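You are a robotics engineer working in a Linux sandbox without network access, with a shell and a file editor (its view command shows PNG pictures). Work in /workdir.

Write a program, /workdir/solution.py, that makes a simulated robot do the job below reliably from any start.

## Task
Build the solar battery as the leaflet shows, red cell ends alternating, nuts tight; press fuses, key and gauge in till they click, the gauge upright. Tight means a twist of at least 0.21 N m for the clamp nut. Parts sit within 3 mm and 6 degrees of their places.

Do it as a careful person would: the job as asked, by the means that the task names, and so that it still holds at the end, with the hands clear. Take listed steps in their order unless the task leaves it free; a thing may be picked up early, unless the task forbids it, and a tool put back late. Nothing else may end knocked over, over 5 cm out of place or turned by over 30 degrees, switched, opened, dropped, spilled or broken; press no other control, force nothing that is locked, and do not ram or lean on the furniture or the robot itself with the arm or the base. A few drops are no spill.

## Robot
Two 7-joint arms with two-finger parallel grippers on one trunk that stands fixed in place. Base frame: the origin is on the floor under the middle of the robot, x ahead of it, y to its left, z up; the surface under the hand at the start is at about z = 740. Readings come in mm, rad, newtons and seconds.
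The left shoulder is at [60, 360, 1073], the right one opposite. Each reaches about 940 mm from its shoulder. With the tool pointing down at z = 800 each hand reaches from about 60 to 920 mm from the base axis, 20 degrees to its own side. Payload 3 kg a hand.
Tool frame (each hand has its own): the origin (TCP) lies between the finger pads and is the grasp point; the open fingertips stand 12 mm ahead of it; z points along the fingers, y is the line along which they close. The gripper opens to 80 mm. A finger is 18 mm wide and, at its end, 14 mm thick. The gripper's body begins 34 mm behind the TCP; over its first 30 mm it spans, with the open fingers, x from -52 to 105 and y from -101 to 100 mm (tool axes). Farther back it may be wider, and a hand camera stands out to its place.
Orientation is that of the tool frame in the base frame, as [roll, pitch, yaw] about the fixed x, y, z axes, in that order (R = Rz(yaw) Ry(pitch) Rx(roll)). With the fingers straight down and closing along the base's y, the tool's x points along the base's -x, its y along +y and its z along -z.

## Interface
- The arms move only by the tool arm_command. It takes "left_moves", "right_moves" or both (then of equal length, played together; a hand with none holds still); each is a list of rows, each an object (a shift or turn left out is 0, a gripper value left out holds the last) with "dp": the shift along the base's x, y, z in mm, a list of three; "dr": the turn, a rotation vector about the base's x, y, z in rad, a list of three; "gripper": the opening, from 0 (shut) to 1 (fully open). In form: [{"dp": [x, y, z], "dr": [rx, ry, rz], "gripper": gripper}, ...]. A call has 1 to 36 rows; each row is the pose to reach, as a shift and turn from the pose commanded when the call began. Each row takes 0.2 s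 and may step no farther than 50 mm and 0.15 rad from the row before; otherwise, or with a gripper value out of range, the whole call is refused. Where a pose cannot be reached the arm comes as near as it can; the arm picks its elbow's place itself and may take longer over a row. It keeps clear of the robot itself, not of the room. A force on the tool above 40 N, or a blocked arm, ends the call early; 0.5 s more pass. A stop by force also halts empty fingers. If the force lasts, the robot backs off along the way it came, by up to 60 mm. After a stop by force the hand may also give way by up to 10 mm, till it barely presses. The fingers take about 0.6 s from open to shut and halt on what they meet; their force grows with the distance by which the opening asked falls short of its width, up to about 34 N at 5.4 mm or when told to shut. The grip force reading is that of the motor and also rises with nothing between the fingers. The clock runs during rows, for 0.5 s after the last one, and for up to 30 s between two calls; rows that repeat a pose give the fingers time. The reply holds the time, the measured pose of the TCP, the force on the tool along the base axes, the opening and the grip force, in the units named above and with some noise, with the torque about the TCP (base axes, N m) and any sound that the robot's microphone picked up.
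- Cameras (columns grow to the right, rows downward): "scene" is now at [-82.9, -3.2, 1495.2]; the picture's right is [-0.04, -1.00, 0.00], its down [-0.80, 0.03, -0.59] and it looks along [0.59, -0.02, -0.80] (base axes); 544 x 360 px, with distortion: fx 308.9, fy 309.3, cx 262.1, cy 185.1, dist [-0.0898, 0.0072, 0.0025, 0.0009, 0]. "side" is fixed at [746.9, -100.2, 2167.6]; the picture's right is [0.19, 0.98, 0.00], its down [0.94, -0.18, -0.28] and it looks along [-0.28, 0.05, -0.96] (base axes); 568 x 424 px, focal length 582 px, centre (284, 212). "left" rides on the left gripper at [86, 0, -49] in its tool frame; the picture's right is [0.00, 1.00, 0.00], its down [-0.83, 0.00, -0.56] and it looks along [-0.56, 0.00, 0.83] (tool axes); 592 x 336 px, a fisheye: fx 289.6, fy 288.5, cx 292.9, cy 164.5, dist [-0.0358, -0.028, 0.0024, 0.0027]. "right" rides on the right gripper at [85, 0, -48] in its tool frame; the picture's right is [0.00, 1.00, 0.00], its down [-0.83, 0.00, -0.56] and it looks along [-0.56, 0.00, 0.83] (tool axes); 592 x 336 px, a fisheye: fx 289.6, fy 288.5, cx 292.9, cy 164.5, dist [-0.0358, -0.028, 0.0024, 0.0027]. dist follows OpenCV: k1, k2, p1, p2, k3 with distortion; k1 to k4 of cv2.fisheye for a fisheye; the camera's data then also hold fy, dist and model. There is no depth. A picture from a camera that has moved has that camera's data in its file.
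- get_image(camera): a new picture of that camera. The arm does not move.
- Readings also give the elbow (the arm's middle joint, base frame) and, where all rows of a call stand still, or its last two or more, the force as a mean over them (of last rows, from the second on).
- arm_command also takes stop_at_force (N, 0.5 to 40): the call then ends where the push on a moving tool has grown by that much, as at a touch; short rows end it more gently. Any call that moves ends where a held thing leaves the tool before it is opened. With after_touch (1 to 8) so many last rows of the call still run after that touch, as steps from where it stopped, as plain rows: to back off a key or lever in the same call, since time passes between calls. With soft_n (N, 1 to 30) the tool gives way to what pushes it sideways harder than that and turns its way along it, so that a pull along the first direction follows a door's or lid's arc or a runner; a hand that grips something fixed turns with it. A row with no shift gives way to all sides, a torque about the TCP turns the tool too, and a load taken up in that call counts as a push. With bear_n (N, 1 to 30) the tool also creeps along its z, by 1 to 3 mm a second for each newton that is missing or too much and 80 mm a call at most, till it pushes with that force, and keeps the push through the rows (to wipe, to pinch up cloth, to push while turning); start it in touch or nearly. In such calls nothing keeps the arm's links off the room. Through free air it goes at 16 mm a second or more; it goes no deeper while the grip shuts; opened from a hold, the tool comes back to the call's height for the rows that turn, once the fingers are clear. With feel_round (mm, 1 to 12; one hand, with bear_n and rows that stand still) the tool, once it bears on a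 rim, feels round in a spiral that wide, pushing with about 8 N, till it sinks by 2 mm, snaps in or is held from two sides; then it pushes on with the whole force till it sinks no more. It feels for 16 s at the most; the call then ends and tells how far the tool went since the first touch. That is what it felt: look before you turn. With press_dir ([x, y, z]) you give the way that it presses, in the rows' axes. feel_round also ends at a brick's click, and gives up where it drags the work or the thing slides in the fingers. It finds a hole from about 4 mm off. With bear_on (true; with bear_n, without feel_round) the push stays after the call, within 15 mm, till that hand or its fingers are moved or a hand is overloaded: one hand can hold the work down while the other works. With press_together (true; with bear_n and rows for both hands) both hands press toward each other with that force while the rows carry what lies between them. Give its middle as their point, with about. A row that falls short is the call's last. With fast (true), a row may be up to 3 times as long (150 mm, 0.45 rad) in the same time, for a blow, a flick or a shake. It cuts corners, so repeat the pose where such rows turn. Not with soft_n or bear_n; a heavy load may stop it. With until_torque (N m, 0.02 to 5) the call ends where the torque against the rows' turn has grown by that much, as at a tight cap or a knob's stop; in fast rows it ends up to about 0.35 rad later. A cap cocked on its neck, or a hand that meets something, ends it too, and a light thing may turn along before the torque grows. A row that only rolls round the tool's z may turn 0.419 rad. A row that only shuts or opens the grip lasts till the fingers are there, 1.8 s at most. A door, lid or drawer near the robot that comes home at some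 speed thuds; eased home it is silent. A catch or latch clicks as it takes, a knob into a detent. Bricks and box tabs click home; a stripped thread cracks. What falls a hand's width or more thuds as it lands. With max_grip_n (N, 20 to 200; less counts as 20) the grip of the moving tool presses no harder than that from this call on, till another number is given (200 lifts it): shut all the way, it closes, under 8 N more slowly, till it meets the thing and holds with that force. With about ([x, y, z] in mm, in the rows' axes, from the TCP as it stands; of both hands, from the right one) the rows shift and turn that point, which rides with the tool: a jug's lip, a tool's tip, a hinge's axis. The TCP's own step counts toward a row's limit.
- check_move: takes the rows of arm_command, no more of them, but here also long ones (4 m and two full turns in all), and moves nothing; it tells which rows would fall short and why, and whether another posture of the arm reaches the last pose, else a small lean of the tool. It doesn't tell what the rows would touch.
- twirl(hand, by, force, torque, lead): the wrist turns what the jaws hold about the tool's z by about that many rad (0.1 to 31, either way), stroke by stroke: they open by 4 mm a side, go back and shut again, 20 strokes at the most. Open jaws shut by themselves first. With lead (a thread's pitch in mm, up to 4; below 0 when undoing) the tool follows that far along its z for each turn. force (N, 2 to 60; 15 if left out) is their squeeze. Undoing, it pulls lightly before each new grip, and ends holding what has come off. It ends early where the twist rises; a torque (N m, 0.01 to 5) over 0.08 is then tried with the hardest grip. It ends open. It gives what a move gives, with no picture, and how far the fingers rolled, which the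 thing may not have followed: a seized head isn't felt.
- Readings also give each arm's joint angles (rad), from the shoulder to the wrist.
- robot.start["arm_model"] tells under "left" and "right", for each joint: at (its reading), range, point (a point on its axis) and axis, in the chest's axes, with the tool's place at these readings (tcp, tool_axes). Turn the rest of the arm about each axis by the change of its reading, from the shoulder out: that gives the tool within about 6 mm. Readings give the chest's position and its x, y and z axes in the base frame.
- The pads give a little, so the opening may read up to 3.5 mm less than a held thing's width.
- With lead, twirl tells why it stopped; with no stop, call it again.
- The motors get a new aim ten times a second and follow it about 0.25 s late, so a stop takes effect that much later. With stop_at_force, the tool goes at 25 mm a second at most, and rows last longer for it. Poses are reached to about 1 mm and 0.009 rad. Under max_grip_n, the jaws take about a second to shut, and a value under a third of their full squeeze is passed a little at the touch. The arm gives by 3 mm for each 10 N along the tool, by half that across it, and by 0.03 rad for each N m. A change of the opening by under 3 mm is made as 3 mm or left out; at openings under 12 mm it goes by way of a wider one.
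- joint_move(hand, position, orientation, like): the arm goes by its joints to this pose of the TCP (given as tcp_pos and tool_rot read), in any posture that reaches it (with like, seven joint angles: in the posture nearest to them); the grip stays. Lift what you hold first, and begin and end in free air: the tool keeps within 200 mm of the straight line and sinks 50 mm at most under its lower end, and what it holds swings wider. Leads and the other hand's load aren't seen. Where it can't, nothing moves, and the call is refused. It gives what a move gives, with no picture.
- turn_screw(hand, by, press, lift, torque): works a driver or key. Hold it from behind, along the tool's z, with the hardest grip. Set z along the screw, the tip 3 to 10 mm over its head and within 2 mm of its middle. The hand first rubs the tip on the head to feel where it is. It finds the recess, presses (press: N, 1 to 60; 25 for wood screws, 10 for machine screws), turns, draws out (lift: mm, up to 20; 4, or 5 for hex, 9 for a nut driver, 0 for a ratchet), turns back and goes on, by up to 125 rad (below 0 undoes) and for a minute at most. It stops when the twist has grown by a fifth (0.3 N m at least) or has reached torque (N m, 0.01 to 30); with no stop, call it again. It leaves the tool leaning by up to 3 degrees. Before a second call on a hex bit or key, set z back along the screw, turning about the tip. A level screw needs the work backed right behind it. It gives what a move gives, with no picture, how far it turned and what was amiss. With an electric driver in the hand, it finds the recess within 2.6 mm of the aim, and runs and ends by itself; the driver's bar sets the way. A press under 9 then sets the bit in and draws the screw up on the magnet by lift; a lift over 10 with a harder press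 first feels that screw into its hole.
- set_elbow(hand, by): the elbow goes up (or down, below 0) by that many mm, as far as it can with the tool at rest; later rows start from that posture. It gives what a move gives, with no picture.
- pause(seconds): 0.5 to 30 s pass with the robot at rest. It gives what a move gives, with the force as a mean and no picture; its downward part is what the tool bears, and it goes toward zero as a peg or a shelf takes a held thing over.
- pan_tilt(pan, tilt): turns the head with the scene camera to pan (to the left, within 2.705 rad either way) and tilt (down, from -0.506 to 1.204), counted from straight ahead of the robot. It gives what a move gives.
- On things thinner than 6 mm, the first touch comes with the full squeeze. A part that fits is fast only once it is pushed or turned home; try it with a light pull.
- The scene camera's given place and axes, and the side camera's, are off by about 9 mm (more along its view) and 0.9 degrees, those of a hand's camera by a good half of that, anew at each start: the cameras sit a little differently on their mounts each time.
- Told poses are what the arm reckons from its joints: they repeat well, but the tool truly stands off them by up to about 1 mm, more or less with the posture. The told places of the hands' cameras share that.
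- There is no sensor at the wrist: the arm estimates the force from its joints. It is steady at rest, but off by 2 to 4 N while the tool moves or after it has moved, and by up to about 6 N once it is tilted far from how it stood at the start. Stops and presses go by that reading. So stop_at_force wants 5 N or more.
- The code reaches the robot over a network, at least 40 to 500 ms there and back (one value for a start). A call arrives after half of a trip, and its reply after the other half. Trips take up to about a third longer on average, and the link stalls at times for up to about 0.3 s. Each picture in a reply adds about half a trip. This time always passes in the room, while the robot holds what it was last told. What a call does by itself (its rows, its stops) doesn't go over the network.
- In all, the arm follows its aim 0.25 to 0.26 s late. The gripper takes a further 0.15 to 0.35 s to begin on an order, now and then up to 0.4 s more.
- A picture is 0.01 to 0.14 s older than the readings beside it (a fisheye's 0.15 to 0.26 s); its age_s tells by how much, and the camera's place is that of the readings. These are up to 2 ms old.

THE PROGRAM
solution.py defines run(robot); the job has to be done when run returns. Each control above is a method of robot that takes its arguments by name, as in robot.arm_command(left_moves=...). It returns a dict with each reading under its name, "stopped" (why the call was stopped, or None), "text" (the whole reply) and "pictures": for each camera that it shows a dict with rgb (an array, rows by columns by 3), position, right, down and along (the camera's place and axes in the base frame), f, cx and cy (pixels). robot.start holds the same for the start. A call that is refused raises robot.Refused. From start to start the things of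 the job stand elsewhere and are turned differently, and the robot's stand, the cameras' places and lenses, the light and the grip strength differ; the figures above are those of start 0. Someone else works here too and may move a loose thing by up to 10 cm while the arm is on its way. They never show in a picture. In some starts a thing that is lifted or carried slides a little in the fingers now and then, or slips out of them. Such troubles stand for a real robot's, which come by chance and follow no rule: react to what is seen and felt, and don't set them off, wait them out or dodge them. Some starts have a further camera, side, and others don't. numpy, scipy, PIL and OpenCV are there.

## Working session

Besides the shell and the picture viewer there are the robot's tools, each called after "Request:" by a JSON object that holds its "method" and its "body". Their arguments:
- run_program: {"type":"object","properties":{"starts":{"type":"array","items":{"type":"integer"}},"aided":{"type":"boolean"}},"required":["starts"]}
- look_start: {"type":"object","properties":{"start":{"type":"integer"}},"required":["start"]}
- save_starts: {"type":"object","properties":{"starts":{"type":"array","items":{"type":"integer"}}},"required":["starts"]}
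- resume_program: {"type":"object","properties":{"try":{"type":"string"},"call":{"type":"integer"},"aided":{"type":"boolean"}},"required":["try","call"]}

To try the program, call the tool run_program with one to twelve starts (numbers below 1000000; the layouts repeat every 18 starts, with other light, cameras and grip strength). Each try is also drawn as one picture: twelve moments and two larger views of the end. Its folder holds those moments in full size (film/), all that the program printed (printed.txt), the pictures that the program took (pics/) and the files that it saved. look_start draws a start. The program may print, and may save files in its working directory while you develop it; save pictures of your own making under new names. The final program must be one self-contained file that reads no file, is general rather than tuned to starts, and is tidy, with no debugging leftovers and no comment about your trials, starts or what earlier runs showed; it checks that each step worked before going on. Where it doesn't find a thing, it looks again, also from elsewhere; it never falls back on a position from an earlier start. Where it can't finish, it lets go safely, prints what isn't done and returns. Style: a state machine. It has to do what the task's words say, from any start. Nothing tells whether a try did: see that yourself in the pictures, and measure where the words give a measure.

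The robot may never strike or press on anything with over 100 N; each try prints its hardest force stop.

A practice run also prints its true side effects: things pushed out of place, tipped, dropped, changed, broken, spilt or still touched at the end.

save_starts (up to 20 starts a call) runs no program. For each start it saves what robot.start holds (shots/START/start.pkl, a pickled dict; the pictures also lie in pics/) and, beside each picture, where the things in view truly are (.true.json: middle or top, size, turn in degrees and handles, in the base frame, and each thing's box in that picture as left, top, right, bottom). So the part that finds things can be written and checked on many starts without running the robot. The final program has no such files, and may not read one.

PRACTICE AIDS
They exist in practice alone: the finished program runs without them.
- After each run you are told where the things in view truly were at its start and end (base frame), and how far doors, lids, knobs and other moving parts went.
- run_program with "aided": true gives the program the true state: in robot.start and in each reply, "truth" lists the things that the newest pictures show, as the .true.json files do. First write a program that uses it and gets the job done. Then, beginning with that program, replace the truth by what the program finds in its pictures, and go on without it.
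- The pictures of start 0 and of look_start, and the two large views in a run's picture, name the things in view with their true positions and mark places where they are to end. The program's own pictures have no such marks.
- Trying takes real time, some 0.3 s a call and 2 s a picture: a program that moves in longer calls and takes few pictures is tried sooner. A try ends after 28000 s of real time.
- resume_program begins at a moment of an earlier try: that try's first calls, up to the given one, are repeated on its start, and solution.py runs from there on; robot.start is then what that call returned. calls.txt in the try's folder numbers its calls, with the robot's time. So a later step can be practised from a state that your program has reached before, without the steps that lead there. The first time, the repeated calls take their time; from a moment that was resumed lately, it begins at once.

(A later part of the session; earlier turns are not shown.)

```bash
cd /workdir && cat src/c_hand.py src/d_vision.py
```

```text
# ---------------------------------------------------------------- the hand's own shape, in its tool frame

CAMERA_PLACE, CAMERA_PITCH = np.array([85.5, 0.0, -48.5]), 0.597
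CAMERA_AXIS = np.array([-math.sin(CAMERA_PITCH), 0.0, math.cos(CAMERA_PITCH)])
FINGERTIP, FULL_OPENING = 12.0, 80.0
FINGER_MARGIN, BODY_MARGIN = 1.0, 5.0


class Hull:
    """A convex piece of the hand, given by cross sections (z, x from, x to, y from, y to) from the front back.

    side tells which finger it moves with, 0 for none.
    """

    def __init__(self, *sections, side=0):
        self.side, self.margin = side, FINGER_MARGIN if side else BODY_MARGIN
        corners = np.array([(x, y, z) for z, x0, x1, y0, y1 in sections for x in (x0, x1) for y in (y0, y1)], float)
        self.planes = np.unique(ConvexHull(corners).equations.round(5), axis=0)
        self.middle = (corners.min(0) + corners.max(0)) / 2
        self.radius = length(corners - self.middle).max()
        step = 3.5 if side else 9
        rings = [ring for a, b in zip(sections, sections[1:])
                 for ring in np.linspace(a, b, math.ceil(np.abs(np.subtract(a, b)).max() / step) + 1)]
        points = np.unique(np.vstack([lattice(fenced(*sorted(r[1:3]), step), fenced(*sorted(r[3:]), step), r[:1])
                                      for r in rings]), axis=0)
        self.skin = points[self.distance(points) > -2]

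    def distance(self, points):
        return (points @ self.planes[:, :3].T + self.planes[:, 3]).max(-1)

    def hides(self, points, eye, margin):
        height = self.planes[:, :3] @ eye + self.planes[:, 3] - margin
        slope = (points - eye) @ self.planes[:, :3].T
        t = -height / np.where(np.abs(slope) < 1e-9, 1e-9, slope)
        enter, leave = np.where(slope < 0, t, 0).max(1), np.where(slope >= 0, t, 1).min(1)
        return enter < np.minimum(leave, 1)

    def placed(self, T, opening):
        return T @ pose(Y * self.side * opening / 2)


FINGERS = [Hull(*[(z, -x, x, side * y0, side * y1) for z, x, y0, y1 in piece], side=side) for side in (-1, 1) for piece in (
    [(FINGERTIP, 8.5, 0, 13), (-6, 9.5, 0, 13.5)],
    [(-6, 9.5, 6, 13.5), (-23, 10.5, 11, 24.5), (-34, 10.5, 11, 24.5)])]
PALM = Hull((-33, -11, 11, -91, 91), (-48, -15, 15, -102, 102), (-72, -21, 21, -104, 104), (-140, -24, 24, -92, 92))
HAND = [*FINGERS, PALM,
        Hull((-41, -53, -28, -18, 18), (-86, -53, -28, -18, 18)),
        Hull((-44, 86, 95, -14, 14), (-59, 69, 106, -14, 14), (-76, 72, 90, -14, 14)),
        Hull((-60, 68, 80, -6, 6), (-82, 20, 74, -6, 6), (-94, 20, 34, -6, 6)),
        Hull((-76, -32, 32, -32, 32), (-100, -44, 44, -44, 44), (-200, -46, 46, -46, 46))]
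HAND_SKIN = np.vstack([hull.skin for hull in HAND])
HAND_SIDES, HAND_MARGINS = np.vstack([np.tile([hull.side, hull.margin], (len(hull.skin), 1)) for hull in HAND]).T


def hand_points(T, opening):
    return apply(T, HAND_SKIN + np.outer(HAND_SIDES, Y) * opening / 2)

# ---------------------------------------------------------------- pictures

def ramp(value, zero, one):
    return np.clip((value - zero) / (one - zero), 0, 1)


def band(value, a, b, c, d):
    return ramp(value, a, b) * ramp(value, d, c)


class Lens:
    """What is learnt about one camera: how it truly sits on its mount, and how it shows the table's green."""

    def __init__(self):
        self.mount = np.zeros(6)
        self.greens = []

    def balance(self, rgb):
        hue, saturation, value = cv2.split(cv2.cvtColor(rgb, cv2.COLOR_RGB2HSV))
        table = (hue > 38) & (hue < 80) & (saturation > 35) & (value > 30) & (value < 215)
        if table.mean() > 0.08 or not self.greens:
            self.greens.append(np.median(rgb[table], 0) if table.any() else np.array([92.0, 110.0, 84.0]))
        cast = np.median([g / g[1] for g in self.greens], 0)
        return np.array([0.835, 1.0, 0.765]) / cast * 110 / np.median([g[1] for g in self.greens])


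class View:
    """A picture and the camera that took it. hands are the (pose, opening) of the hands that may hide things."""

    def __init__(self, picture, lens, hands=()):
        self.lens = lens
        self.image = (picture["rgb"] * lens.balance(picture["rgb"])).astype(np.float32)
        u, _, vt = np.linalg.svd(np.array([picture["right"], picture["down"], picture["along"]], float).T)
        self.told = pose(picture["position"], u @ vt)
        self.focal = np.array([picture["f"], picture.get("fy", picture["f"])], float)
        self.centre = np.array([picture["cx"], picture["cy"]], float)
        self.dist = np.array(picture.get("dist", np.zeros(5)), float)
        self.fisheye = picture.get("model") == "fisheye"
        self.hulls = []
        for T, opening in hands:
            own = length(apply(T, CAMERA_PLACE) - self.eye) < 30
            if own or length(T[:3, 3] - self.eye) < 400 or not self.fisheye:
                self.hulls += [(hull.placed(T, opening), hull) for hull in ([*FINGERS, PALM] if own else HAND)]

    @property
    def T(self):
        return self.told @ pose(self.lens.mount[:3], rot(self.lens.mount[3:]))

    @property
    def eye(self):
        return apply(self.told, self.lens.mount[:3])

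    def project(self, points):
        """Pixels of the points; those outside the lens's field fall far outside the picture."""
        q = apply(inv(self.T), points)
        k, radius = self.dist, length(q[..., :2])
        off_axis = np.arctan2(radius, q[..., 2])
        if self.fisheye:
            t2 = off_axis ** 2
            bent = off_axis * (1 + t2 * (k[0] + t2 * (k[1] + t2 * (k[2] + t2 * k[3]))))
            m = q[..., :2] * (bent / np.maximum(radius, 1e-9))[..., None]
        else:
            x, y = (q[..., i] / np.maximum(q[..., 2], 1) for i in (0, 1))
            r2 = x * x + y * y
            g = 1 + r2 * (k[0] + r2 * (k[1] + r2 * k[4]))
            m = np.stack([x * g + 2 * k[2] * x * y + k[3] * (r2 + 2 * x * x),
                          y * g + k[2] * (r2 + 2 * y * y) + 2 * k[3] * x * y], -1)
        return np.where((off_axis < 0.98)[..., None], m * self.focal + self.centre, -1000.0)

    def slopes(self, points):
        """The points' pixels, and how these change per mm along each base axis."""
        pixels = self.project(points + np.vstack([np.zeros(3), 0.01 * np.eye(3)])[:, None])
        return pixels[0], np.moveaxis(pixels[1:] - pixels[0], 0, -1) / 0.01

    def inside(self, pixels, border=3):
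        rows, columns = self.image.shape[:2]
        return np.all((pixels > border) & (pixels < [columns - 1 - border, rows - 1 - border]), -1)

    def sees(self, points, things=(), margin=1.5):
        """Which points are in the picture and hidden neither by a hand nor by one of the things."""
        seen, eye = self.inside(self.project(points)), self.eye
        if not seen.any():
            return seen
        middle = points[seen].mean(0)
        extent, way = length(points[seen] - middle).max() + margin, middle - eye

        def in_the_way(centre, radius):
            t = min(max((centre - eye) @ way / (way @ way), 0), 1)
            return math.dist(centre, eye + t * way) < radius + extent * min(1, 1.3 * t + 0.2)

        for T, hull in self.hulls:
            if in_the_way(apply(T, hull.middle), hull.radius):
                seen[seen] = ~hull.hides(apply(inv(T), points[seen]), apply(inv(T), eye), margin)
        for thing in things:
            if in_the_way(thing.middle, thing.shape.radius):
                seen[seen] = ~thing.hides(points[seen], eye)
        return seen

    def covered(self, things):
        """The pixels that the things or the hands take up."""
        mask = np.zeros(self.image.shape[:2], np.uint8)
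        clouds = [apply(thing.T, wire) for thing in things for wire in thing.shape.wires]
        clouds += [apply(T, hull.skin) for T, hull in self.hulls if hull is not PALM]
        for cloud in clouds:
            pixels = self.project(cloud)
            pixels = np.rint(pixels[pixels[:, 0] > -1000]).astype(np.int32)
            if len(pixels) > 2:
                cv2.fillConvexPoly(mask, cv2.convexHull(pixels), 1)
        return cv2.dilate(mask, np.ones((5, 5), np.uint8)) > 0

    @cached_property
    def colours(self):
        """For each pixel, how well it fits each of COLOURS, from 0 to 255."""
        rgb = cv2.GaussianBlur(self.image, (0, 0), 0.7)
        hue = (cv2.cvtColor(rgb, cv2.COLOR_RGB2HSV)[..., 0] + 60) % 360 - 60
        value = rgb.max(-1)
        depth = (value - rgb.min(-1)) / (value + 10)
        green = (rgb[..., 1] - (rgb[..., 0] + rgb[..., 2]) / 2) / (value + 50)
        plain = ramp(depth * (value + 10) / (value + 25), 0.27, 0.19) * ramp(green, 0.085, 0.055)
        fits = {"table": band(hue, 68, 82, 165, 185) * ramp(green, 0.045, 0.08),
                "red": band(hue, -35, -22, 9, 15) * ramp(depth, 0.22, 0.36),
                "orange": band(hue, 9, 15, 36, 44) * ramp(depth, 0.4, 0.54),
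                "yellow": band(hue, 32, 39, 54, 60) * ramp(depth, 0.38, 0.52),
                "lime": band(hue, 47, 54, 72, 82) * ramp(depth, 0.3, 0.42),
                "blue": band(hue, 180, 195, 240, 255) * ramp(depth, 0.26, 0.4),
                "wood": band(hue, 8, 15, 38, 48) * band(depth, 0.18, 0.28, 0.58, 0.7),
                "black": plain * ramp(value, 95, 70),
                "grey": plain * band(value, 25, 45, 150, 185),
                "white": plain * ramp(value, 95, 135),
                "brass": band(hue, 12, 22, 65, 80) * ramp(depth, 0.15, 0.3),
                "metal": plain * ramp(value, 45, 75)}
        return (255 * np.stack([fits[colour] for colour in COLOURS])).astype(np.uint8)

    @cached_property
    def ridges(self):
        """For each pixel, the edges near it: a complex number whose angle is twice that of their normal."""
        rgb = cv2.GaussianBlur(self.image, (0, 0), 0.7)
        rise = cv2.Sobel(rgb, -1, 1, 0, scale=0.125) + 1j * cv2.Sobel(rgb, -1, 0, 1, scale=0.125)
        doubled = np.sum(rise ** 2, -1) / (25 + 0.25 * rgb.mean(-1)) ** 2
        doubled *= ramp(np.sqrt(np.abs(doubled)), 0.05, 0.3) / (np.abs(doubled) + 1e-9)
        return ndimage.gaussian_filter(doubled, 1.0).astype(np.complex64)

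    def index(self, pixels):
        rows, columns = self.image.shape[:2]
        return tuple(np.clip(pixels[..., k] + 0.5, 0, size - 1).astype(int) for k, size in ((1, rows), (0, columns)))

    def likeness(self, pixels, paints):
        """How well the pixels fit the colours of these numbers, from 0 to 1."""
        return self.colours[(paints, *self.index(pixels))] / 255.0

    def sample(self, pixels):
        flat = pixels.reshape(len(pixels), -1, 2).astype(np.float32)
        colours = cv2.remap(self.image, flat, None, cv2.INTER_CUBIC, borderMode=cv2.BORDER_REPLICATE)
        return colours.reshape(*pixels.shape[:-1], 3)


# ---------------------------------------------------------------- poses from edges

@dataclass
class Edges:
    """A model's edge points in one view: how far off the picture's edges lie, in pixels across each edge."""
    points: np.ndarray
    slope: np.ndarray
    offset: np.ndarray
    trust: np.ndarray


def edge_points(view, shape, T, others):
    """The shape's edge points that the view should show, with their pixels, slopes and directions in the picture."""
    local, tangents = shape.contours(apply(inv(T), view.eye))
    points = apply(T, local)
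    seen = view.sees(points + 0.5 * unit(view.eye - points), others)
    points, tangents = points[seen], tangents[seen] @ T[:3, :3].T
    pixels, slopes = view.slopes(points)
    along, scale = np.einsum("nij,nj->ni", slopes, tangents), np.abs(slopes).max((1, 2), initial=0)
    keep = (length(along) > 0.25 * scale) & (scale < 20)
    return points[keep], pixels[keep], slopes[keep], unit(along[keep])


def ridge_match(shape, T, views, others, shifts, most=300):
    """For each shift of the pose, how well the shape's edges lie near like edges of the pictures."""
    total, count = np.zeros(len(shifts)), 1
    for view in views:
        points, pixels, slopes, along = edge_points(view, shape, T, others)
        k = thinned(np.arange(len(points)), most)
        near = view.ridges[view.index(pixels[k] + moved(slopes[k], shifts))]
        total, count = total - (near @ (along[k] @ [1, -1j]) ** 2).real, count + len(k)
    return total / count


def moved(slopes, shifts):
    """How far each of the shifts takes each point in the picture."""
    return (shifts @ slopes.reshape(-1, 3).T).reshape(len(shifts), -1, 2)


def thinned(items, most):
    if len(items) <= most:
        return items
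    return items[np.unique((np.arange(most) * 0.61803 % 1 * len(items)).astype(int))]


def snapped(shape, T, views, others, shifts, turns):
    """The best by its edges among the pose's shifts and turns about the vertical."""
    poses = [turned(T, Z * turn, apply(T, shape.middle)) for turn in turns]
    scores = np.array([ridge_match(shape, P, views, others, shifts) for P in poses])
    turn, shift = np.unravel_index(scores.argmax(), scores.shape)
    return shifted(poses[turn], shifts[shift])


def find_edges(view, shape, T, others, reach):
    """Looks up to reach pixels to both sides of each edge point that the view should show."""
    points, pixels, slopes, along = edge_points(view, shape, T, others)
    if len(points) < 3:
        return Edges(np.zeros((0, 3)), np.zeros((0, 3)), np.zeros(0), np.zeros(0))
    across = along[:, ::-1] * [1, -1]
    steps = np.arange(-round(2 * reach) - 3, round(2 * reach) + 4) / 2
    grid = (pixels[:, None, None] + steps[:, None, None] * across[:, None, None]
            + np.array([-1.0, 0.0, 1.0])[:, None] * along[:, None, None])
    profile = ndimage.gaussian_filter1d(view.sample(grid).mean(2), 0.8, axis=1, mode="nearest")
    change = length(profile[:, 2:] - profile[:, :-2])
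    before, here, after, steps = change[:, :-2], change[:, 1:-1], change[:, 2:], steps[2:-2]
    contrast = here / (25 + 0.25 * profile[:, 2:-2].mean(-1))
    merit = np.sqrt(contrast) * np.exp(-0.5 * (steps / (0.8 * reach)) ** 2) * ((here >= before) & (here > after))
    pick = np.arange(len(points)), merit.argmax(1)
    bend = np.minimum(before[pick] - 2 * here[pick] + after[pick], -1e-6)
    offset = steps[pick[1]] + 0.5 * np.clip(0.5 * (before[pick] - after[pick]) / bend, -0.5, 0.5)
    trust = ramp(contrast[pick], 0.06, 0.35) * (merit[pick] > 0)
    return Edges(points, np.einsum("ni,nij->nj", across, slopes), offset, trust)


def weights(edges, reach):
    """Edges that lie far off count less, and so do those down at the table, where shadows pass for edges."""
    clear = 0.05 + ramp(edges.points[:, 2] - TABLE_Z, 1.5, 4)
    return edges.trust * clear / (1 + (edges.offset / (0.3 * reach)) ** 2) ** 2


@dataclass
class Leeway:
    """How far a pose may be from what was expected: shifts along and turns about some axes."""
    shift: tuple
    turn: tuple
    axes: np.ndarray = field(default_factory=lambda: np.eye(3))

    def stiffness(self):
        frame = np.kron(np.eye(2), self.axes)
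        return frame @ np.diag(1 / np.square([*self.shift, *self.turn])) @ frame.T


STANDING = Leeway((30, 30, 0.15), (0.001, 0.001, 0.5))
LOOSE = Leeway((10, 10, 4), (0.2, 0.2, 0.3))
MOUNT_SPREAD = np.array([8, 8, 15, 0.02, 0.02, 0.02])
UNCALIBRATED = Leeway((30, 30, 10), (0.01, 0.01, 0.5))


def pose_rows(edges, middle):
    return np.hstack([edges.slope, np.cross(edges.points - middle, edges.slope)])


def pose_error(shape, T, expected):
    return np.r_[apply(T, shape.middle) - apply(expected, shape.middle), rotvec(T @ inv(expected))]


def nudged(shape, T, step):
    return shifted(turned(T, step[3:], apply(T, shape.middle)), step[:3])


def fit(shape, expected, views, leeway, others=(), reaches=(5, 4, 3, 2, 2, 1.5, 1.5)):
    """The pose near the expected one at which the shape's edges lie best on those in the views."""
    T, stiffness = expected, leeway.stiffness()
    for reach in reaches:
        normal, pull = stiffness.copy(), -stiffness @ pose_error(shape, T, expected)
        for view in views:
            edges = find_edges(view, shape, T, others, reach)
            rows = pose_rows(edges, apply(T, shape.middle))
            weighted = rows.T * weights(edges, reach)
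            normal += weighted @ rows
            pull += weighted @ edges.offset
        T = nudged(shape, T, np.linalg.solve(normal, pull))
    return T


def edge_match(shape, T, views, others=()):
    """The share of the shape's edge points in sight that lie on an edge of the picture, and their number."""
    found = [find_edges(view, shape, T, others, 2) for view in views]
    hits = np.concatenate([e.trust * np.exp(-0.5 * (e.offset / 0.7) ** 2) for e in found])
    return hits.sum() / max(len(hits), 1), len(hits)


def calibrate(lens, views, things, reaches):
    """Fits a camera's mount together with the standing things that its views show."""
    starts, n = [thing.T for thing in things], len(things)
    mount_stiffness = np.diag(1 / MOUNT_SPREAD ** 2)
    for reach in reaches:
        normal, pull = np.zeros((6 * n + 6, 6 * n + 6)), np.zeros(6 * n + 6)
        normal[:6, :6], pull[:6] = mount_stiffness, -mount_stiffness @ lens.mount
        for k, (thing, start) in enumerate(zip(things, starts)):
            own = np.arange(6 * k + 6, 6 * k + 12)
            stiffness = Leeway((30, 30, 0.5), (0.001, 0.001, 0.5)).stiffness()
            normal[np.ix_(own, own)] += stiffness
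            pull[own] -= stiffness @ pose_error(thing.shape, thing.T, start)
            for view in views:
                edges = find_edges(view, thing.shape, thing.T, [t for t in things if t is not thing], reach)
                of_mount = -pose_rows(edges, view.eye) @ np.kron(np.eye(2), view.told[:3, :3])
                rows, used = np.hstack([of_mount, pose_rows(edges, thing.middle)]), np.r_[0:6, own]
                weighted = rows.T * weights(edges, reach)
                normal[np.ix_(used, used)] += weighted @ rows
                pull[used] += weighted @ edges.offset
        step = np.linalg.solve(normal, pull)
        lens.mount = lens.mount + step[:6]
        for k, thing in enumerate(things):
            thing.T = nudged(thing.shape, thing.T, step[6 * k + 6:6 * k + 12])


# ---------------------------------------------------------------- poses from colour

def colour_match(shape, T, views, others=(), shifts=np.zeros((1, 3)), most=260):
    """For each shift of the pose: the pixels that have the shape's colours, and the pixels that it covers."""
    good, covered = np.zeros(len(shifts)), 0.0
    for view in views:
        eye = apply(inv(T), view.eye)
        facing = np.sum(unit(eye - shape.skin) * shape.normal, 1)
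        k = thinned(np.flatnonzero(facing > 0.1), most)
        stride = np.sum(facing > 0.1) / max(len(k), 1)
        k = k[~shape.hides(shape.skin[k] + 0.3 * shape.normal[k], eye)]
        points = apply(T, shape.skin[k] + 0.3 * shape.normal[k])
        seen = view.sees(points, others)
        if seen.any():
            k, points = k[seen], points[seen]
            pixels, slopes = view.slopes(points)
            area = stride * shape.area[k] * facing[k] * (view.focal[0] / length(points - view.eye)) ** 2
            good += view.likeness(pixels + moved(slopes, shifts), shape.paint[k]) @ area
            covered += area.sum()
    return good, covered


def resting(shape, axes, at, level):
    """The pose in which the shape, turned so, lies on a level with its middle over a point."""
    T = pose(axes=axes)
    return shifted(T, [*(at[:2] - apply(T, shape.middle)[:2]), level - apply(T, shape.hull)[:, 2].min()])


def placements(shape, rest, at, level, views, others, radius, turns):
    """The shape in one of its rests at each turn about the vertical, shifted to where its colours fit best."""
    stride = max(radius / 5, 1.5)
    shifts = lattice(*[np.arange(-radius, radius + 0.1, stride)] * 2, [0])
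    found = []
    for turn in turns:
        T = resting(shape, rot(Z * turn) @ rest, at, level)
        good, covered = colour_match(shape, T, views, others, shifts)
        found.append((2 * good.max() - covered, shifted(T, shifts[good.argmax()])))
    return found


def find_case(view):
    """The case's rough pose, from its grey deck and dark pockets amid the table; None if the view doesn't show it."""
    grid = lattice(np.arange(200, 950, 5.0), np.arange(-500, 550, 5.0), [TABLE_Z + 36])
    pixels = view.project(grid)
    maps = {c: (view.likeness(pixels, COLOURS.index(c)) * view.inside(pixels)).reshape(150, -1)
            for c in ("table", "grey", "black")}
    maps["pocket"], maps["around"] = maps["black"] * (1 - maps["grey"] / 2), 1 - np.maximum(maps["grey"], maps["black"])
    around = lattice(*[np.arange(-200, 201, 5.0)] * 2, [0])
    guesses = []
    for turn in np.arange(-0.8, 0.81, 0.08):
        x, y, _ = (around @ rot(Z * turn)).T
        body = (np.abs(x + 38) < 75) & (np.abs(y) < 125)
        pockets = (np.abs(x) < 27) & (np.abs(y) < 80)
        zones = {"grey": body & ~pockets, "pocket": pockets, "around": ~body & (np.abs(x + 45) < 110) & (np.abs(y) < 150)}
        score = np.prod([cv2.filter2D(maps[c], -1, zone.reshape(81, 81) / zone.sum()) for c, zone in zones.items()], 0)
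        guesses.append((score.max(), pose([*grid[score.argmax(), :2], TABLE_Z], rot(Z * turn))))
    T = max(guesses, key=lambda guess: guess[0])[1]
    shifts = lattice(*[np.arange(-24, 25, 3.0)] * 2, np.arange(-18, 19, 6.0))
    T = snapped(CASE, T, [view], (), shifts, np.arange(-0.2, 0.21, 0.025))
    T = fit(CASE, T, [view], UNCALIBRATED, reaches=(3, 3, 2, 2, 2))
    match, count = edge_match(CASE, T, [view])
    return T if match > 0.45 and count > 300 else None


def calibrate_on_case(lens, views):
    """Finds how a hand camera sits on its mount, from views of the case from several sides. Returns the case."""
    lens.mount = np.zeros(6)
    corners = lattice((-113, 37), (-125, 125), (DECK,))
    sightings = [(view, T) for view in views if (T := find_case(view)) is not None]
    if len(sightings) < 3:
        return None
    pixels = [view.project(apply(T, corners)) for view, T in sightings]

    def standing(p):
        return pose([p[6], p[7], TABLE_Z], rot(Z * p[8]))

    def misfit(p):
        lens.mount = p[:6]
        off = [view.project(apply(standing(p), corners)) - seen for (view, _), seen in zip(sightings, pixels)]
        return np.r_[np.clip(off, -200, 200).ravel(), p[:6] / MOUNT_SPREAD]

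    first = sightings[0][1]
    best = least_squares(misfit, np.r_[np.zeros(6), first[:2, 3], heading(first)], loss="soft_l1", x_scale="jac").x
    lens.mount, case = best[:6], Thing(CASE, standing(best))
    calibrate(lens, views, [case], (3, 3, 2, 2, 1.5, 1.5, 1.5))
    return case if edge_match(CASE, case.T, views)[0] > 0.6 else None
```

```bash
cd /workdir && cat src/e_arm.py src/f_room.py src/g_finder.py
```

```text
# ---------------------------------------------------------------- an arm

ROW_SHIFT, ROW_TURN, MOST_ROWS = 45.0, 0.135, 36
WRIST_RADIUS, GIVE = 62.0, 0.33


class Trouble(Exception):
    """A step did not go as planned; the state machine looks again and tries anew."""


def yaw_and_tilt(T):
    """A tool's orientation as a turn about the vertical from DOWN, followed by a tilt."""
    tilt = swing(-Z, T[:3, 2])
    return heading(rot(-tilt) @ T[:3, :3] @ DOWN), tilt


def between(A, B, winding=0, shift=ROW_SHIFT, turn=ROW_TURN):
    """Evenly spaced tool poses after A up to B; winding adds full turns about the vertical."""
    (yaw_a, tilt_a), (yaw_b, tilt_b) = yaw_and_tilt(A), yaw_and_tilt(B)
    yaw, way = wrap(yaw_b - yaw_a) + 2 * PI * winding, B[:3, 3] - A[:3, 3]
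    lean = max(length(tilt_a), length(tilt_b))
    swept = math.hypot(yaw, length(tilt_b - tilt_a)) * (1 + 0.25 * lean)
    n = max(1, math.ceil(length(way) / shift), math.ceil(swept / turn))
    return [pose(A[:3, 3] + way * t, rot(tilt_a + (tilt_b - tilt_a) * t) @ rot(Z * (yaw_a + yaw * t)) @ DOWN)
            for t in np.arange(1, n + 1) / n]


class Arm:
    def __init__(self, robot, name):
        self.robot, self.name, self.side = robot, name, 1 if name == "left" else -1
        model = robot.start["arm_model"][name]
        chest = pose(robot.start["chest position"], np.array(robot.start["chest axes"]).T)
        self.zero, self.limits = np.array(model["at"]), np.array(model["range"])
        self.pivots, self.axes = apply(chest, model["point"]), unit(model["axis"]) @ chest[:3, :3].T
        self.home = chest @ pose(model["tcp"], np.array(model["tool_axes"]).T)
        self.lens = Lens()
        self.held = self.in_hand = None
        self.read(robot.start)
        self.ready = self.joints, self.T

    def read(self, reply):
        own = {key[len(self.name) + 1:]: value for key, value in reply.items() if key.startswith(self.name + "_")}
        self.T = pose(own["tcp_pos"], Rotation.from_euler("xyz", own["tool_rot"]).as_matrix())
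        self.joints, self.opening = np.array(own["joint angles"]), own["grip_width"]
        self.force, self.torque = np.array(own["contact_force"]), np.array(own["torque"])
        self.text = reply["text"]
        if self.held:
            self.held.T = self.T @ self.in_hand

    def chain(self, joints):
        """The tool's pose at these joint angles, a point on each joint's axis, and the axes."""
        R, at, pivots, axes = np.eye(3), np.zeros(3), [], []
        for pivot, axis, turn in zip(self.pivots, self.axes, joints - self.zero):
            pivots.append(R @ pivot + at)
            axes.append(R @ axis)
            R = R @ rot(axis * turn)
            at = pivots[-1] - R @ pivot
        return pose(at, R) @ self.home, np.array(pivots), np.array(axes)

    def wrist(self, joints):
        """The middles of balls that hold the wrist and the near half of the forearm."""
        T, pivots, axes = self.chain(joints)
        crank = np.linspace(pivots[5], apply(T, -Z * 215), 3)
        forearm = np.linspace(pivots[5], (pivots[5] + pivots[3]) / 2, 5)
        return np.vstack([crank, forearm + 45 * axes[5], forearm - 45 * axes[5]])

    def follow(self, joints, poses):
        """The joint angles after moving through the poses, or None if one is out of comfortable reach."""
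        spare = np.array([0.15, 0.15, 0.15, 0.08, 0.15, 0.1, 0.25])
        low, high = np.minimum(self.limits[:, 0] + spare, joints), np.maximum(self.limits[:, 1] - spare, joints)
        low[3] = min(0.6, joints[3])
        for goal in poses:
            for _ in range(8):
                T, pivots, axes = self.chain(joints)
                error = np.r_[(goal[:3, 3] - T[:3, 3]) / 300, cv2.Rodrigues(goal[:3, :3] @ T[:3, :3].T)[0][:, 0]]
                if length(error) < 0.01:
                    break
                jacobian = np.hstack([np.cross(axes, T[:3, 3] - pivots) / 300, axes]).T
                step = jacobian.T @ np.linalg.solve(jacobian @ jacobian.T + 0.002 * np.eye(6), error)
                joints = np.clip(joints + step, low, high)
            else:
                return None
        return joints

    def course(self, joints, A, B):
        """The winding by which the tool gets from A to B, and the joint angles there; None if there is no way."""
        turn = wrap(yaw_and_tilt(B)[0] - yaw_and_tilt(A)[0])
        for winding in (0, -int(np.sign(turn))):
            wrist = joints[6] + self.side * (turn + 2 * PI * winding)
            if self.limits[6, 0] - 1.5 < wrist < self.limits[6, 1] + 1.5:
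                there = self.follow(joints, between(A, B, winding, 150, 0.5))
                if there is not None:
                    return winding, there
        return None

    def play(self, poses, opening=None, **options):
        """Moves through the poses. Returns why the robot stopped early, or None."""
        while poses:
            turns = np.cumsum([length(rotvec(b @ inv(a))) for a, b in zip([self.T] + poses, poses)])
            n = min(MOST_ROWS, int(np.searchsorted(turns, 3.0)))
            rows = [{"dp": (T[:3, 3] - self.T[:3, 3]).tolist(), "dr": rotvec(T @ inv(self.T)).tolist()} for T in poses[:n]]
            if opening is not None:
                rows[0]["gripper"] = float(np.clip(opening / FULL_OPENING, 0, 1))
            reply = self.robot.arm_command(**{self.name + "_moves": rows}, **options)
            self.read(reply)
            if reply["stopped"] or "out of reach" in self.text:
                return reply["stopped"] or "out of reach"
            poses = poses[n:] and between(self.T, poses[n]) + poses[n + 1:]
        return None

    def travel(self, poses, opening=None):
        """Moves through free air and comes to rest."""
        stopped = self.play(poses + poses[-1:], opening)
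        if stopped or length(self.T[:3, 3] - poses[-1][:3, 3]) > 12:
            raise Trouble(f"the {self.name} arm was stopped: {stopped or 'it fell short'}")

    def line(self, goal, opening=None, shift=ROW_SHIFT):
        self.travel(between(self.T, goal, shift=shift), opening)

    def usual_posture(self):
        """The joint angles that the planner expects at the tool's pose, if the arm has drifted away from them."""
        course = self.course(*self.ready, self.T)
        return course[1] if course and np.abs(course[1] - self.joints).max() > 0.35 else None

    def take_posture(self, joints):
        orientation = Rotation.from_matrix(self.T[:3, :3]).as_euler("xyz")
        try:
            self.read(self.robot.joint_move(hand=self.name, position=self.T[:3, 3].tolist(),
                                            orientation=orientation.tolist(), like=joints.tolist()))
        except self.robot.Refused:
            pass

    def fingers(self, opening):
        """Opens or shuts the fingers and waits for them."""
        self.play([self.T] * 3, opening)

    def touch(self, goal, force, step):
        """Goes slowly to a goal, or till it touches something. Tells whether it did."""
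        return bool(self.play(between(self.T, goal, shift=step) + [goal], stop_at_force=force))

    def press(self, force, rows=6, **options):
        """Pushes straight down with a force, and eases off again. Tells whether a click was heard."""
        self.play([self.T] * rows, bear_n=force, press_dir=[0, 0, -1], **options)
        clicked = "snap" in self.text or "click" in self.text
        self.play([shifted(self.T, Z * GIVE * max(0.0, self.force[2] - 2))] * 2)
        return clicked


# ---------------------------------------------------------------- room to move

FAR = 20.0


def gap_to(thing, points, margins=0.0):
    """How far the points stay from a thing beyond their margins, up to FAR."""
    local, shape = apply(inv(thing.T), points), thing.shape
    margins = np.broadcast_to(margins, len(points))
    near = np.all(np.abs(local - shape.middle) < shape.high - shape.middle + FAR + margins[:, None], 1)
    return (shape.distance(local[near]) - margins[near]).min(initial=FAR) if near.any() else FAR


def things_gap(a, b):
    if length(a.middle - b.middle) > a.shape.radius + b.shape.radius + FAR:
        return FAR
    return min(gap_to(q, apply(p.T, p.shape.hull)) for p, q in ((a, b), (b, a)))


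def clearance(T, opening, things):
    """The spare room of a hand amid the things and over the table; below 0 the pose is too tight."""
    points = hand_points(T, opening)
    low, high = points.min(0) - FAR, points.max(0) + FAR
    least = min(FAR, (points[:, 2] - TABLE_Z - HAND_MARGINS).min() + 6) if low[2] + FAR > TABLE_Z + 0.5 else -FAR
    for thing in things:
        middle, radius = thing.middle, thing.shape.radius
        if least > -8 and np.all((middle + radius > low) & (middle - radius < high)):
            under = points[:, 2] < middle[2] + radius + FAR
            least = min(least, gap_to(thing, points[under], HAND_MARGINS[under]))
    return least


def hands_clearance(A, opening_a, B, opening_b):
    """The spare room between two hands."""
    points, least = hand_points(A, opening_a), FAR
    for hull in HAND:
        local = apply(inv(hull.placed(B, opening_b)), points)
        near = length(local - hull.middle) < hull.radius + FAR
        least = (hull.distance(local[near]) - np.maximum(HAND_MARGINS[near], hull.margin)).min(initial=least)
    return least


def wrist_clearance(arm, joints, things):
    """The spare room of an arm's wrist and forearm."""
    points = arm.wrist(joints)
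    return min([points[:, 2].min() - TABLE_Z - WRIST_RADIUS] + [gap_to(thing, points, WRIST_RADIUS) for thing in things])


def top_of(thing):
    return apply(thing.T, thing.shape.hull)[:, 2].max()


def foot_of(thing):
    return apply(thing.T, thing.shape.hull)[:, 2].min()


def level_at(point, things):
    """The height of whatever is under a point."""
    level = TABLE_Z
    for thing in things:
        start, way = apply(inv(thing.T), [*point[:2], 2000]), -thing.T[2, :3]
        for solid in thing.shape.solids:
            enter, leave = solid.span(start, way)
            if leave > enter:
                level = max(level, 2000 - enter)
    return level


# ---------------------------------------------------------------- finding things

CHART_STEP = 5.0
CHART_X, CHART_Y = np.arange(150, 1000, CHART_STEP), np.arange(-750, 850, CHART_STEP)


class Chart:
    """What a set of views shows on the table beside the known things."""

    def __init__(self, views, things):
        self.views, self.things = views, list(things)
        self.open = [~view.covered(things) for view in views]
        points = lattice(CHART_X, CHART_Y, [TABLE_Z])
        green = self.votes(points, [COLOURS.index("table")]).reshape(len(CHART_X), -1) > 0.6
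        green = points[ndimage.binary_opening(green, iterations=2).ravel(), :2]
        outline = ConvexHull(green, qhull_options="QJ").equations if len(green) > 3 else np.array([[0, 0, 1.0]])
        self.on_table = (points[:, :2] @ outline[:, :2].T + outline[:, 2]).max(1) < -3
        for leaflet in (thing for thing in things if thing.shape is LEAFLET):
            local = apply(inv(leaflet.T), points)
            self.on_table &= (local[:, 2] > 0) | (np.abs(local[:, 1]) > LEAFLET.high[1] + 8)

    def add(self, things):
        self.things += things
        self.open = [was & ~view.covered(things) for was, view in zip(self.open, self.views)]

    def votes(self, points, paints):
        """How far the views agree that the points have one of these colours, the nearer views counting more."""
        total, weight = np.zeros(len(points)), np.full(len(points), 0.2)
        for view, unexplained in zip(self.views, self.open):
            distance = length(points - view.eye)
            near = np.flatnonzero(distance < 520)
            pixels = view.project(points[near])
            index = view.index(pixels)
            share = view.inside(pixels) * unexplained[index] * np.minimum(300 / distance[near], 1.5) ** 2
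            total[near] += share * np.max([view.colours[paint][index] for paint in paints], 0) / 255
            weight[near] += share
        return total / weight

    def spots(self, shape, rest, count):
        """The places at which the views show most of the shape's colours."""
        lying = apply(resting(shape, rest, np.zeros(3), TABLE_Z), shape.hull)
        extent = np.ptp(lying, axis=0)
        points = lattice(CHART_X, CHART_Y, [TABLE_Z + max(0.6 * extent[2], extent[2] - 40)])
        painted = np.bincount(shape.paint, shape.area, len(COLOURS)) * [colour != "metal" for colour in COLOURS]
        chart = self.votes(points, np.flatnonzero(painted > 0.05 * shape.area.sum())).reshape(len(CHART_X), -1)
        inner, outer = (ndimage.gaussian_filter(chart, size / CHART_STEP).ravel()
                        for size in (0.25 * extent[:2].min(), 0.8 * extent[:2].max()))
        chart = (inner - outer) * self.on_table
        found, least = [], max(0.15, 0.35 * chart.max())
        while len(found) < count and chart.max() > least:
            found.append(points[chart.argmax()])
            chart[length(points - found[-1]) < 6 + 0.6 * extent[:2].max()] = 0
        return found

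    def candidates(self, shape, rest, count):
        found = []
        for at in self.spots(shape, rest, count):
            near = best_views(self.views, at, self.things, 4)
            racked = shape is INSULATOR and rest[2, 2] > 0.99 and level_at(at, self.things) > TABLE_Z
            if near:
                radius = float(np.clip(0.7 * shape.radius, 12, 70))
                found.append(examine(shape, rest, at, TABLE_Z + RACK_FLOOR * racked, near, self.things, radius))
        return found

    def find(self, wanted, least=0.5):
        """Finds as many as it can of the wanted shapes, each in its usual rest, and adds them to the known things."""
        pool = [thing for shape in dict.fromkeys(wanted)
                for thing in self.candidates(shape, shape.rests[0], wanted.count(shape) + (2 if shape.radius > 50 else 4))]
        wanted, found = list(wanted), []
        for thing in sorted(pool, key=lambda thing: -thing.quality):
            if thing.quality > least and thing.shape in wanted and not any(overlap(thing, t) for t in self.things + found):
                wanted.remove(thing.shape)
                found.append(thing)
        self.add(found)
        return found


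def best_views(views, point, things, count):
    """The nearest views that show a point, from different sides."""
    showing = [view for view in views if view.sees(point[None], things)[0] and view.inside(view.project(point), 12)]
    chosen = []
    while showing and len(chosen) < count:
        chosen.append(min(showing, key=lambda view: length(view.eye - point) * (1 + sum(
            0.5 * ramp(angle(view.eye - point, other.eye - point), 0.5, 0) for other in chosen))))
        showing.remove(chosen[-1])
    return chosen


def judged(shape, T, views, things):
    """The thing at this pose, with how well the views bear it out, from 0 to 1."""
    good, covered = colour_match(shape, T, views, things)
    match, count = edge_match(shape, T, views, things)
    return Thing(shape, T, quality=math.sqrt(good[0] / (covered + 20) * match * count / (count + 6)))


def turns_of(shape, rest, step):
    """The turns about the vertical that give the shape, in this rest, a different look."""
    upright = abs(rest[2, 2]) > 0.99
    if upright and not shape.folds:
        return [0.0]
    return np.arange(0, 2 * PI / (shape.folds if upright else 1) - 1e-6, step)


def examine(shape, rest, at, level, views, things, radius):
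    """The shape at the pose near a place that suits the views best, when it lies in this rest."""
    step = float(np.clip(9 / shape.radius, 0.08, PI / 10))
    rough = sorted(placements(shape, rest, at, level, views, things, radius, turns_of(shape, rest, step)),
                   key=lambda placement: -placement[0])
    rival = next((T for _, T in rough if length(rotvec(T @ inv(rough[0][1]))) > 1), None)
    found = []
    for T in [rough[0][1]] + [rival] * (rival is not None):
        reach = np.arange(-3, 3.1) * max(1.0, radius / 15)
        turns = np.arange(-3, 4) * step / 2 if len(rough) > 1 else [0.0]
        T = snapped(shape, T, views, things, lattice(reach, reach, [0]), turns)
        found.append(judged(shape, fit(shape, T, views, STANDING, things, (3, 2, 2, 1.5)), views, things))
    return max(found, key=lambda thing: thing.quality)


def overlap(a, b):
    deep = things_gap(a, b) < -3 or length(a.middle - b.middle) < 0.5 * np.min([t.shape.high - t.shape.low for t in (a, b)]) + 6
    return deep and {a.shape, b.shape} != {INSULATOR, RACK}


def find_leaflet(views, case):
    """The leaflet, which leans back behind the case."""
    T = resting(LEAFLET, LEAFLET.rests[0], apply(case.T, [245, 0, 0]), TABLE_Z)
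    views = sorted(views, key=lambda view: -view.sees(apply(T, LEAFLET.skin[::9])).sum())[:8]
    for step in (20, 8):
        shifts = lattice([0], np.arange(-6, 7) * step, [0])
        T = shifted(T, shifts[colour_match(LEAFLET, T, views, [case], shifts)[0].argmax()])
        T = snapped(LEAFLET, T, views, [case], lattice(*[np.arange(-7, 8) * 3] * 2, [0]), np.arange(-4, 5) * step / 500)
    return judged(LEAFLET, fit(LEAFLET, T, views, STANDING, [case]), views, [case])


def dial_ink(x, y):
    """How much red, green and blue the print takes from the gauge's dial: ticks, needle and lettering."""
    radius, bearing = np.hypot(x + 1.8, y), np.arctan2(y, x + 1.8)
    ticks = sum(ramp(radius * np.abs(bearing - tick), 1.8, 0) for tick in np.linspace(-PI / 3, PI / 3, 9))
    ticks, red = ticks * band(radius, 9.4, 11, 13, 14.6), bearing > 0.65
    black = (ramp(radius * np.abs(wrap(bearing - PI / 3)), 1.8, 0) * ramp(radius, 11, 9.4)
             + 0.5 * band(x, -10, -8.5, -6.5, -5) * ramp(np.abs(y), 8, 6.5))
    return black[..., None] + ticks[..., None] * np.where(red[..., None], [-0.5, 1.5, 1.5], [1.3, 0.2, 1.1])


def dial_upward(T, views, things):
    """The gauge's pose turned so that x points up its dial: to the middle of the scale, away from the lettering."""
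    turns = np.radians(np.arange(360))
    bearing, radius = np.meshgrid(turns, np.arange(2, 14, 0.5), indexing="ij")
    x, y = radius * np.cos(bearing), radius * np.sin(bearing)
    ink, score = dial_ink(x, y), np.zeros(len(turns))
    points = apply(T, np.stack([x, y, np.full(x.shape, GAUGE.high[2])], -1).reshape(-1, 3))
    for view in views:
        seen = view.sees(points, things).reshape(x.shape)
        if seen.mean() > 0.6:
            face = view.sample(view.project(points).reshape(*x.shape, 2))
            dark = 1 - face / np.percentile(face[seen], 80, axis=0)
            dark = (dark - dark[seen].mean(0)) * (seen * radius)[..., None] / length(view.eye - T[:3, 3]) ** 2
            score += [np.sum(np.roll(ink, k, 0) * dark) for k in range(len(turns))]
    return T @ pose(axes=rot(Z * turns[score.argmax()]))
```

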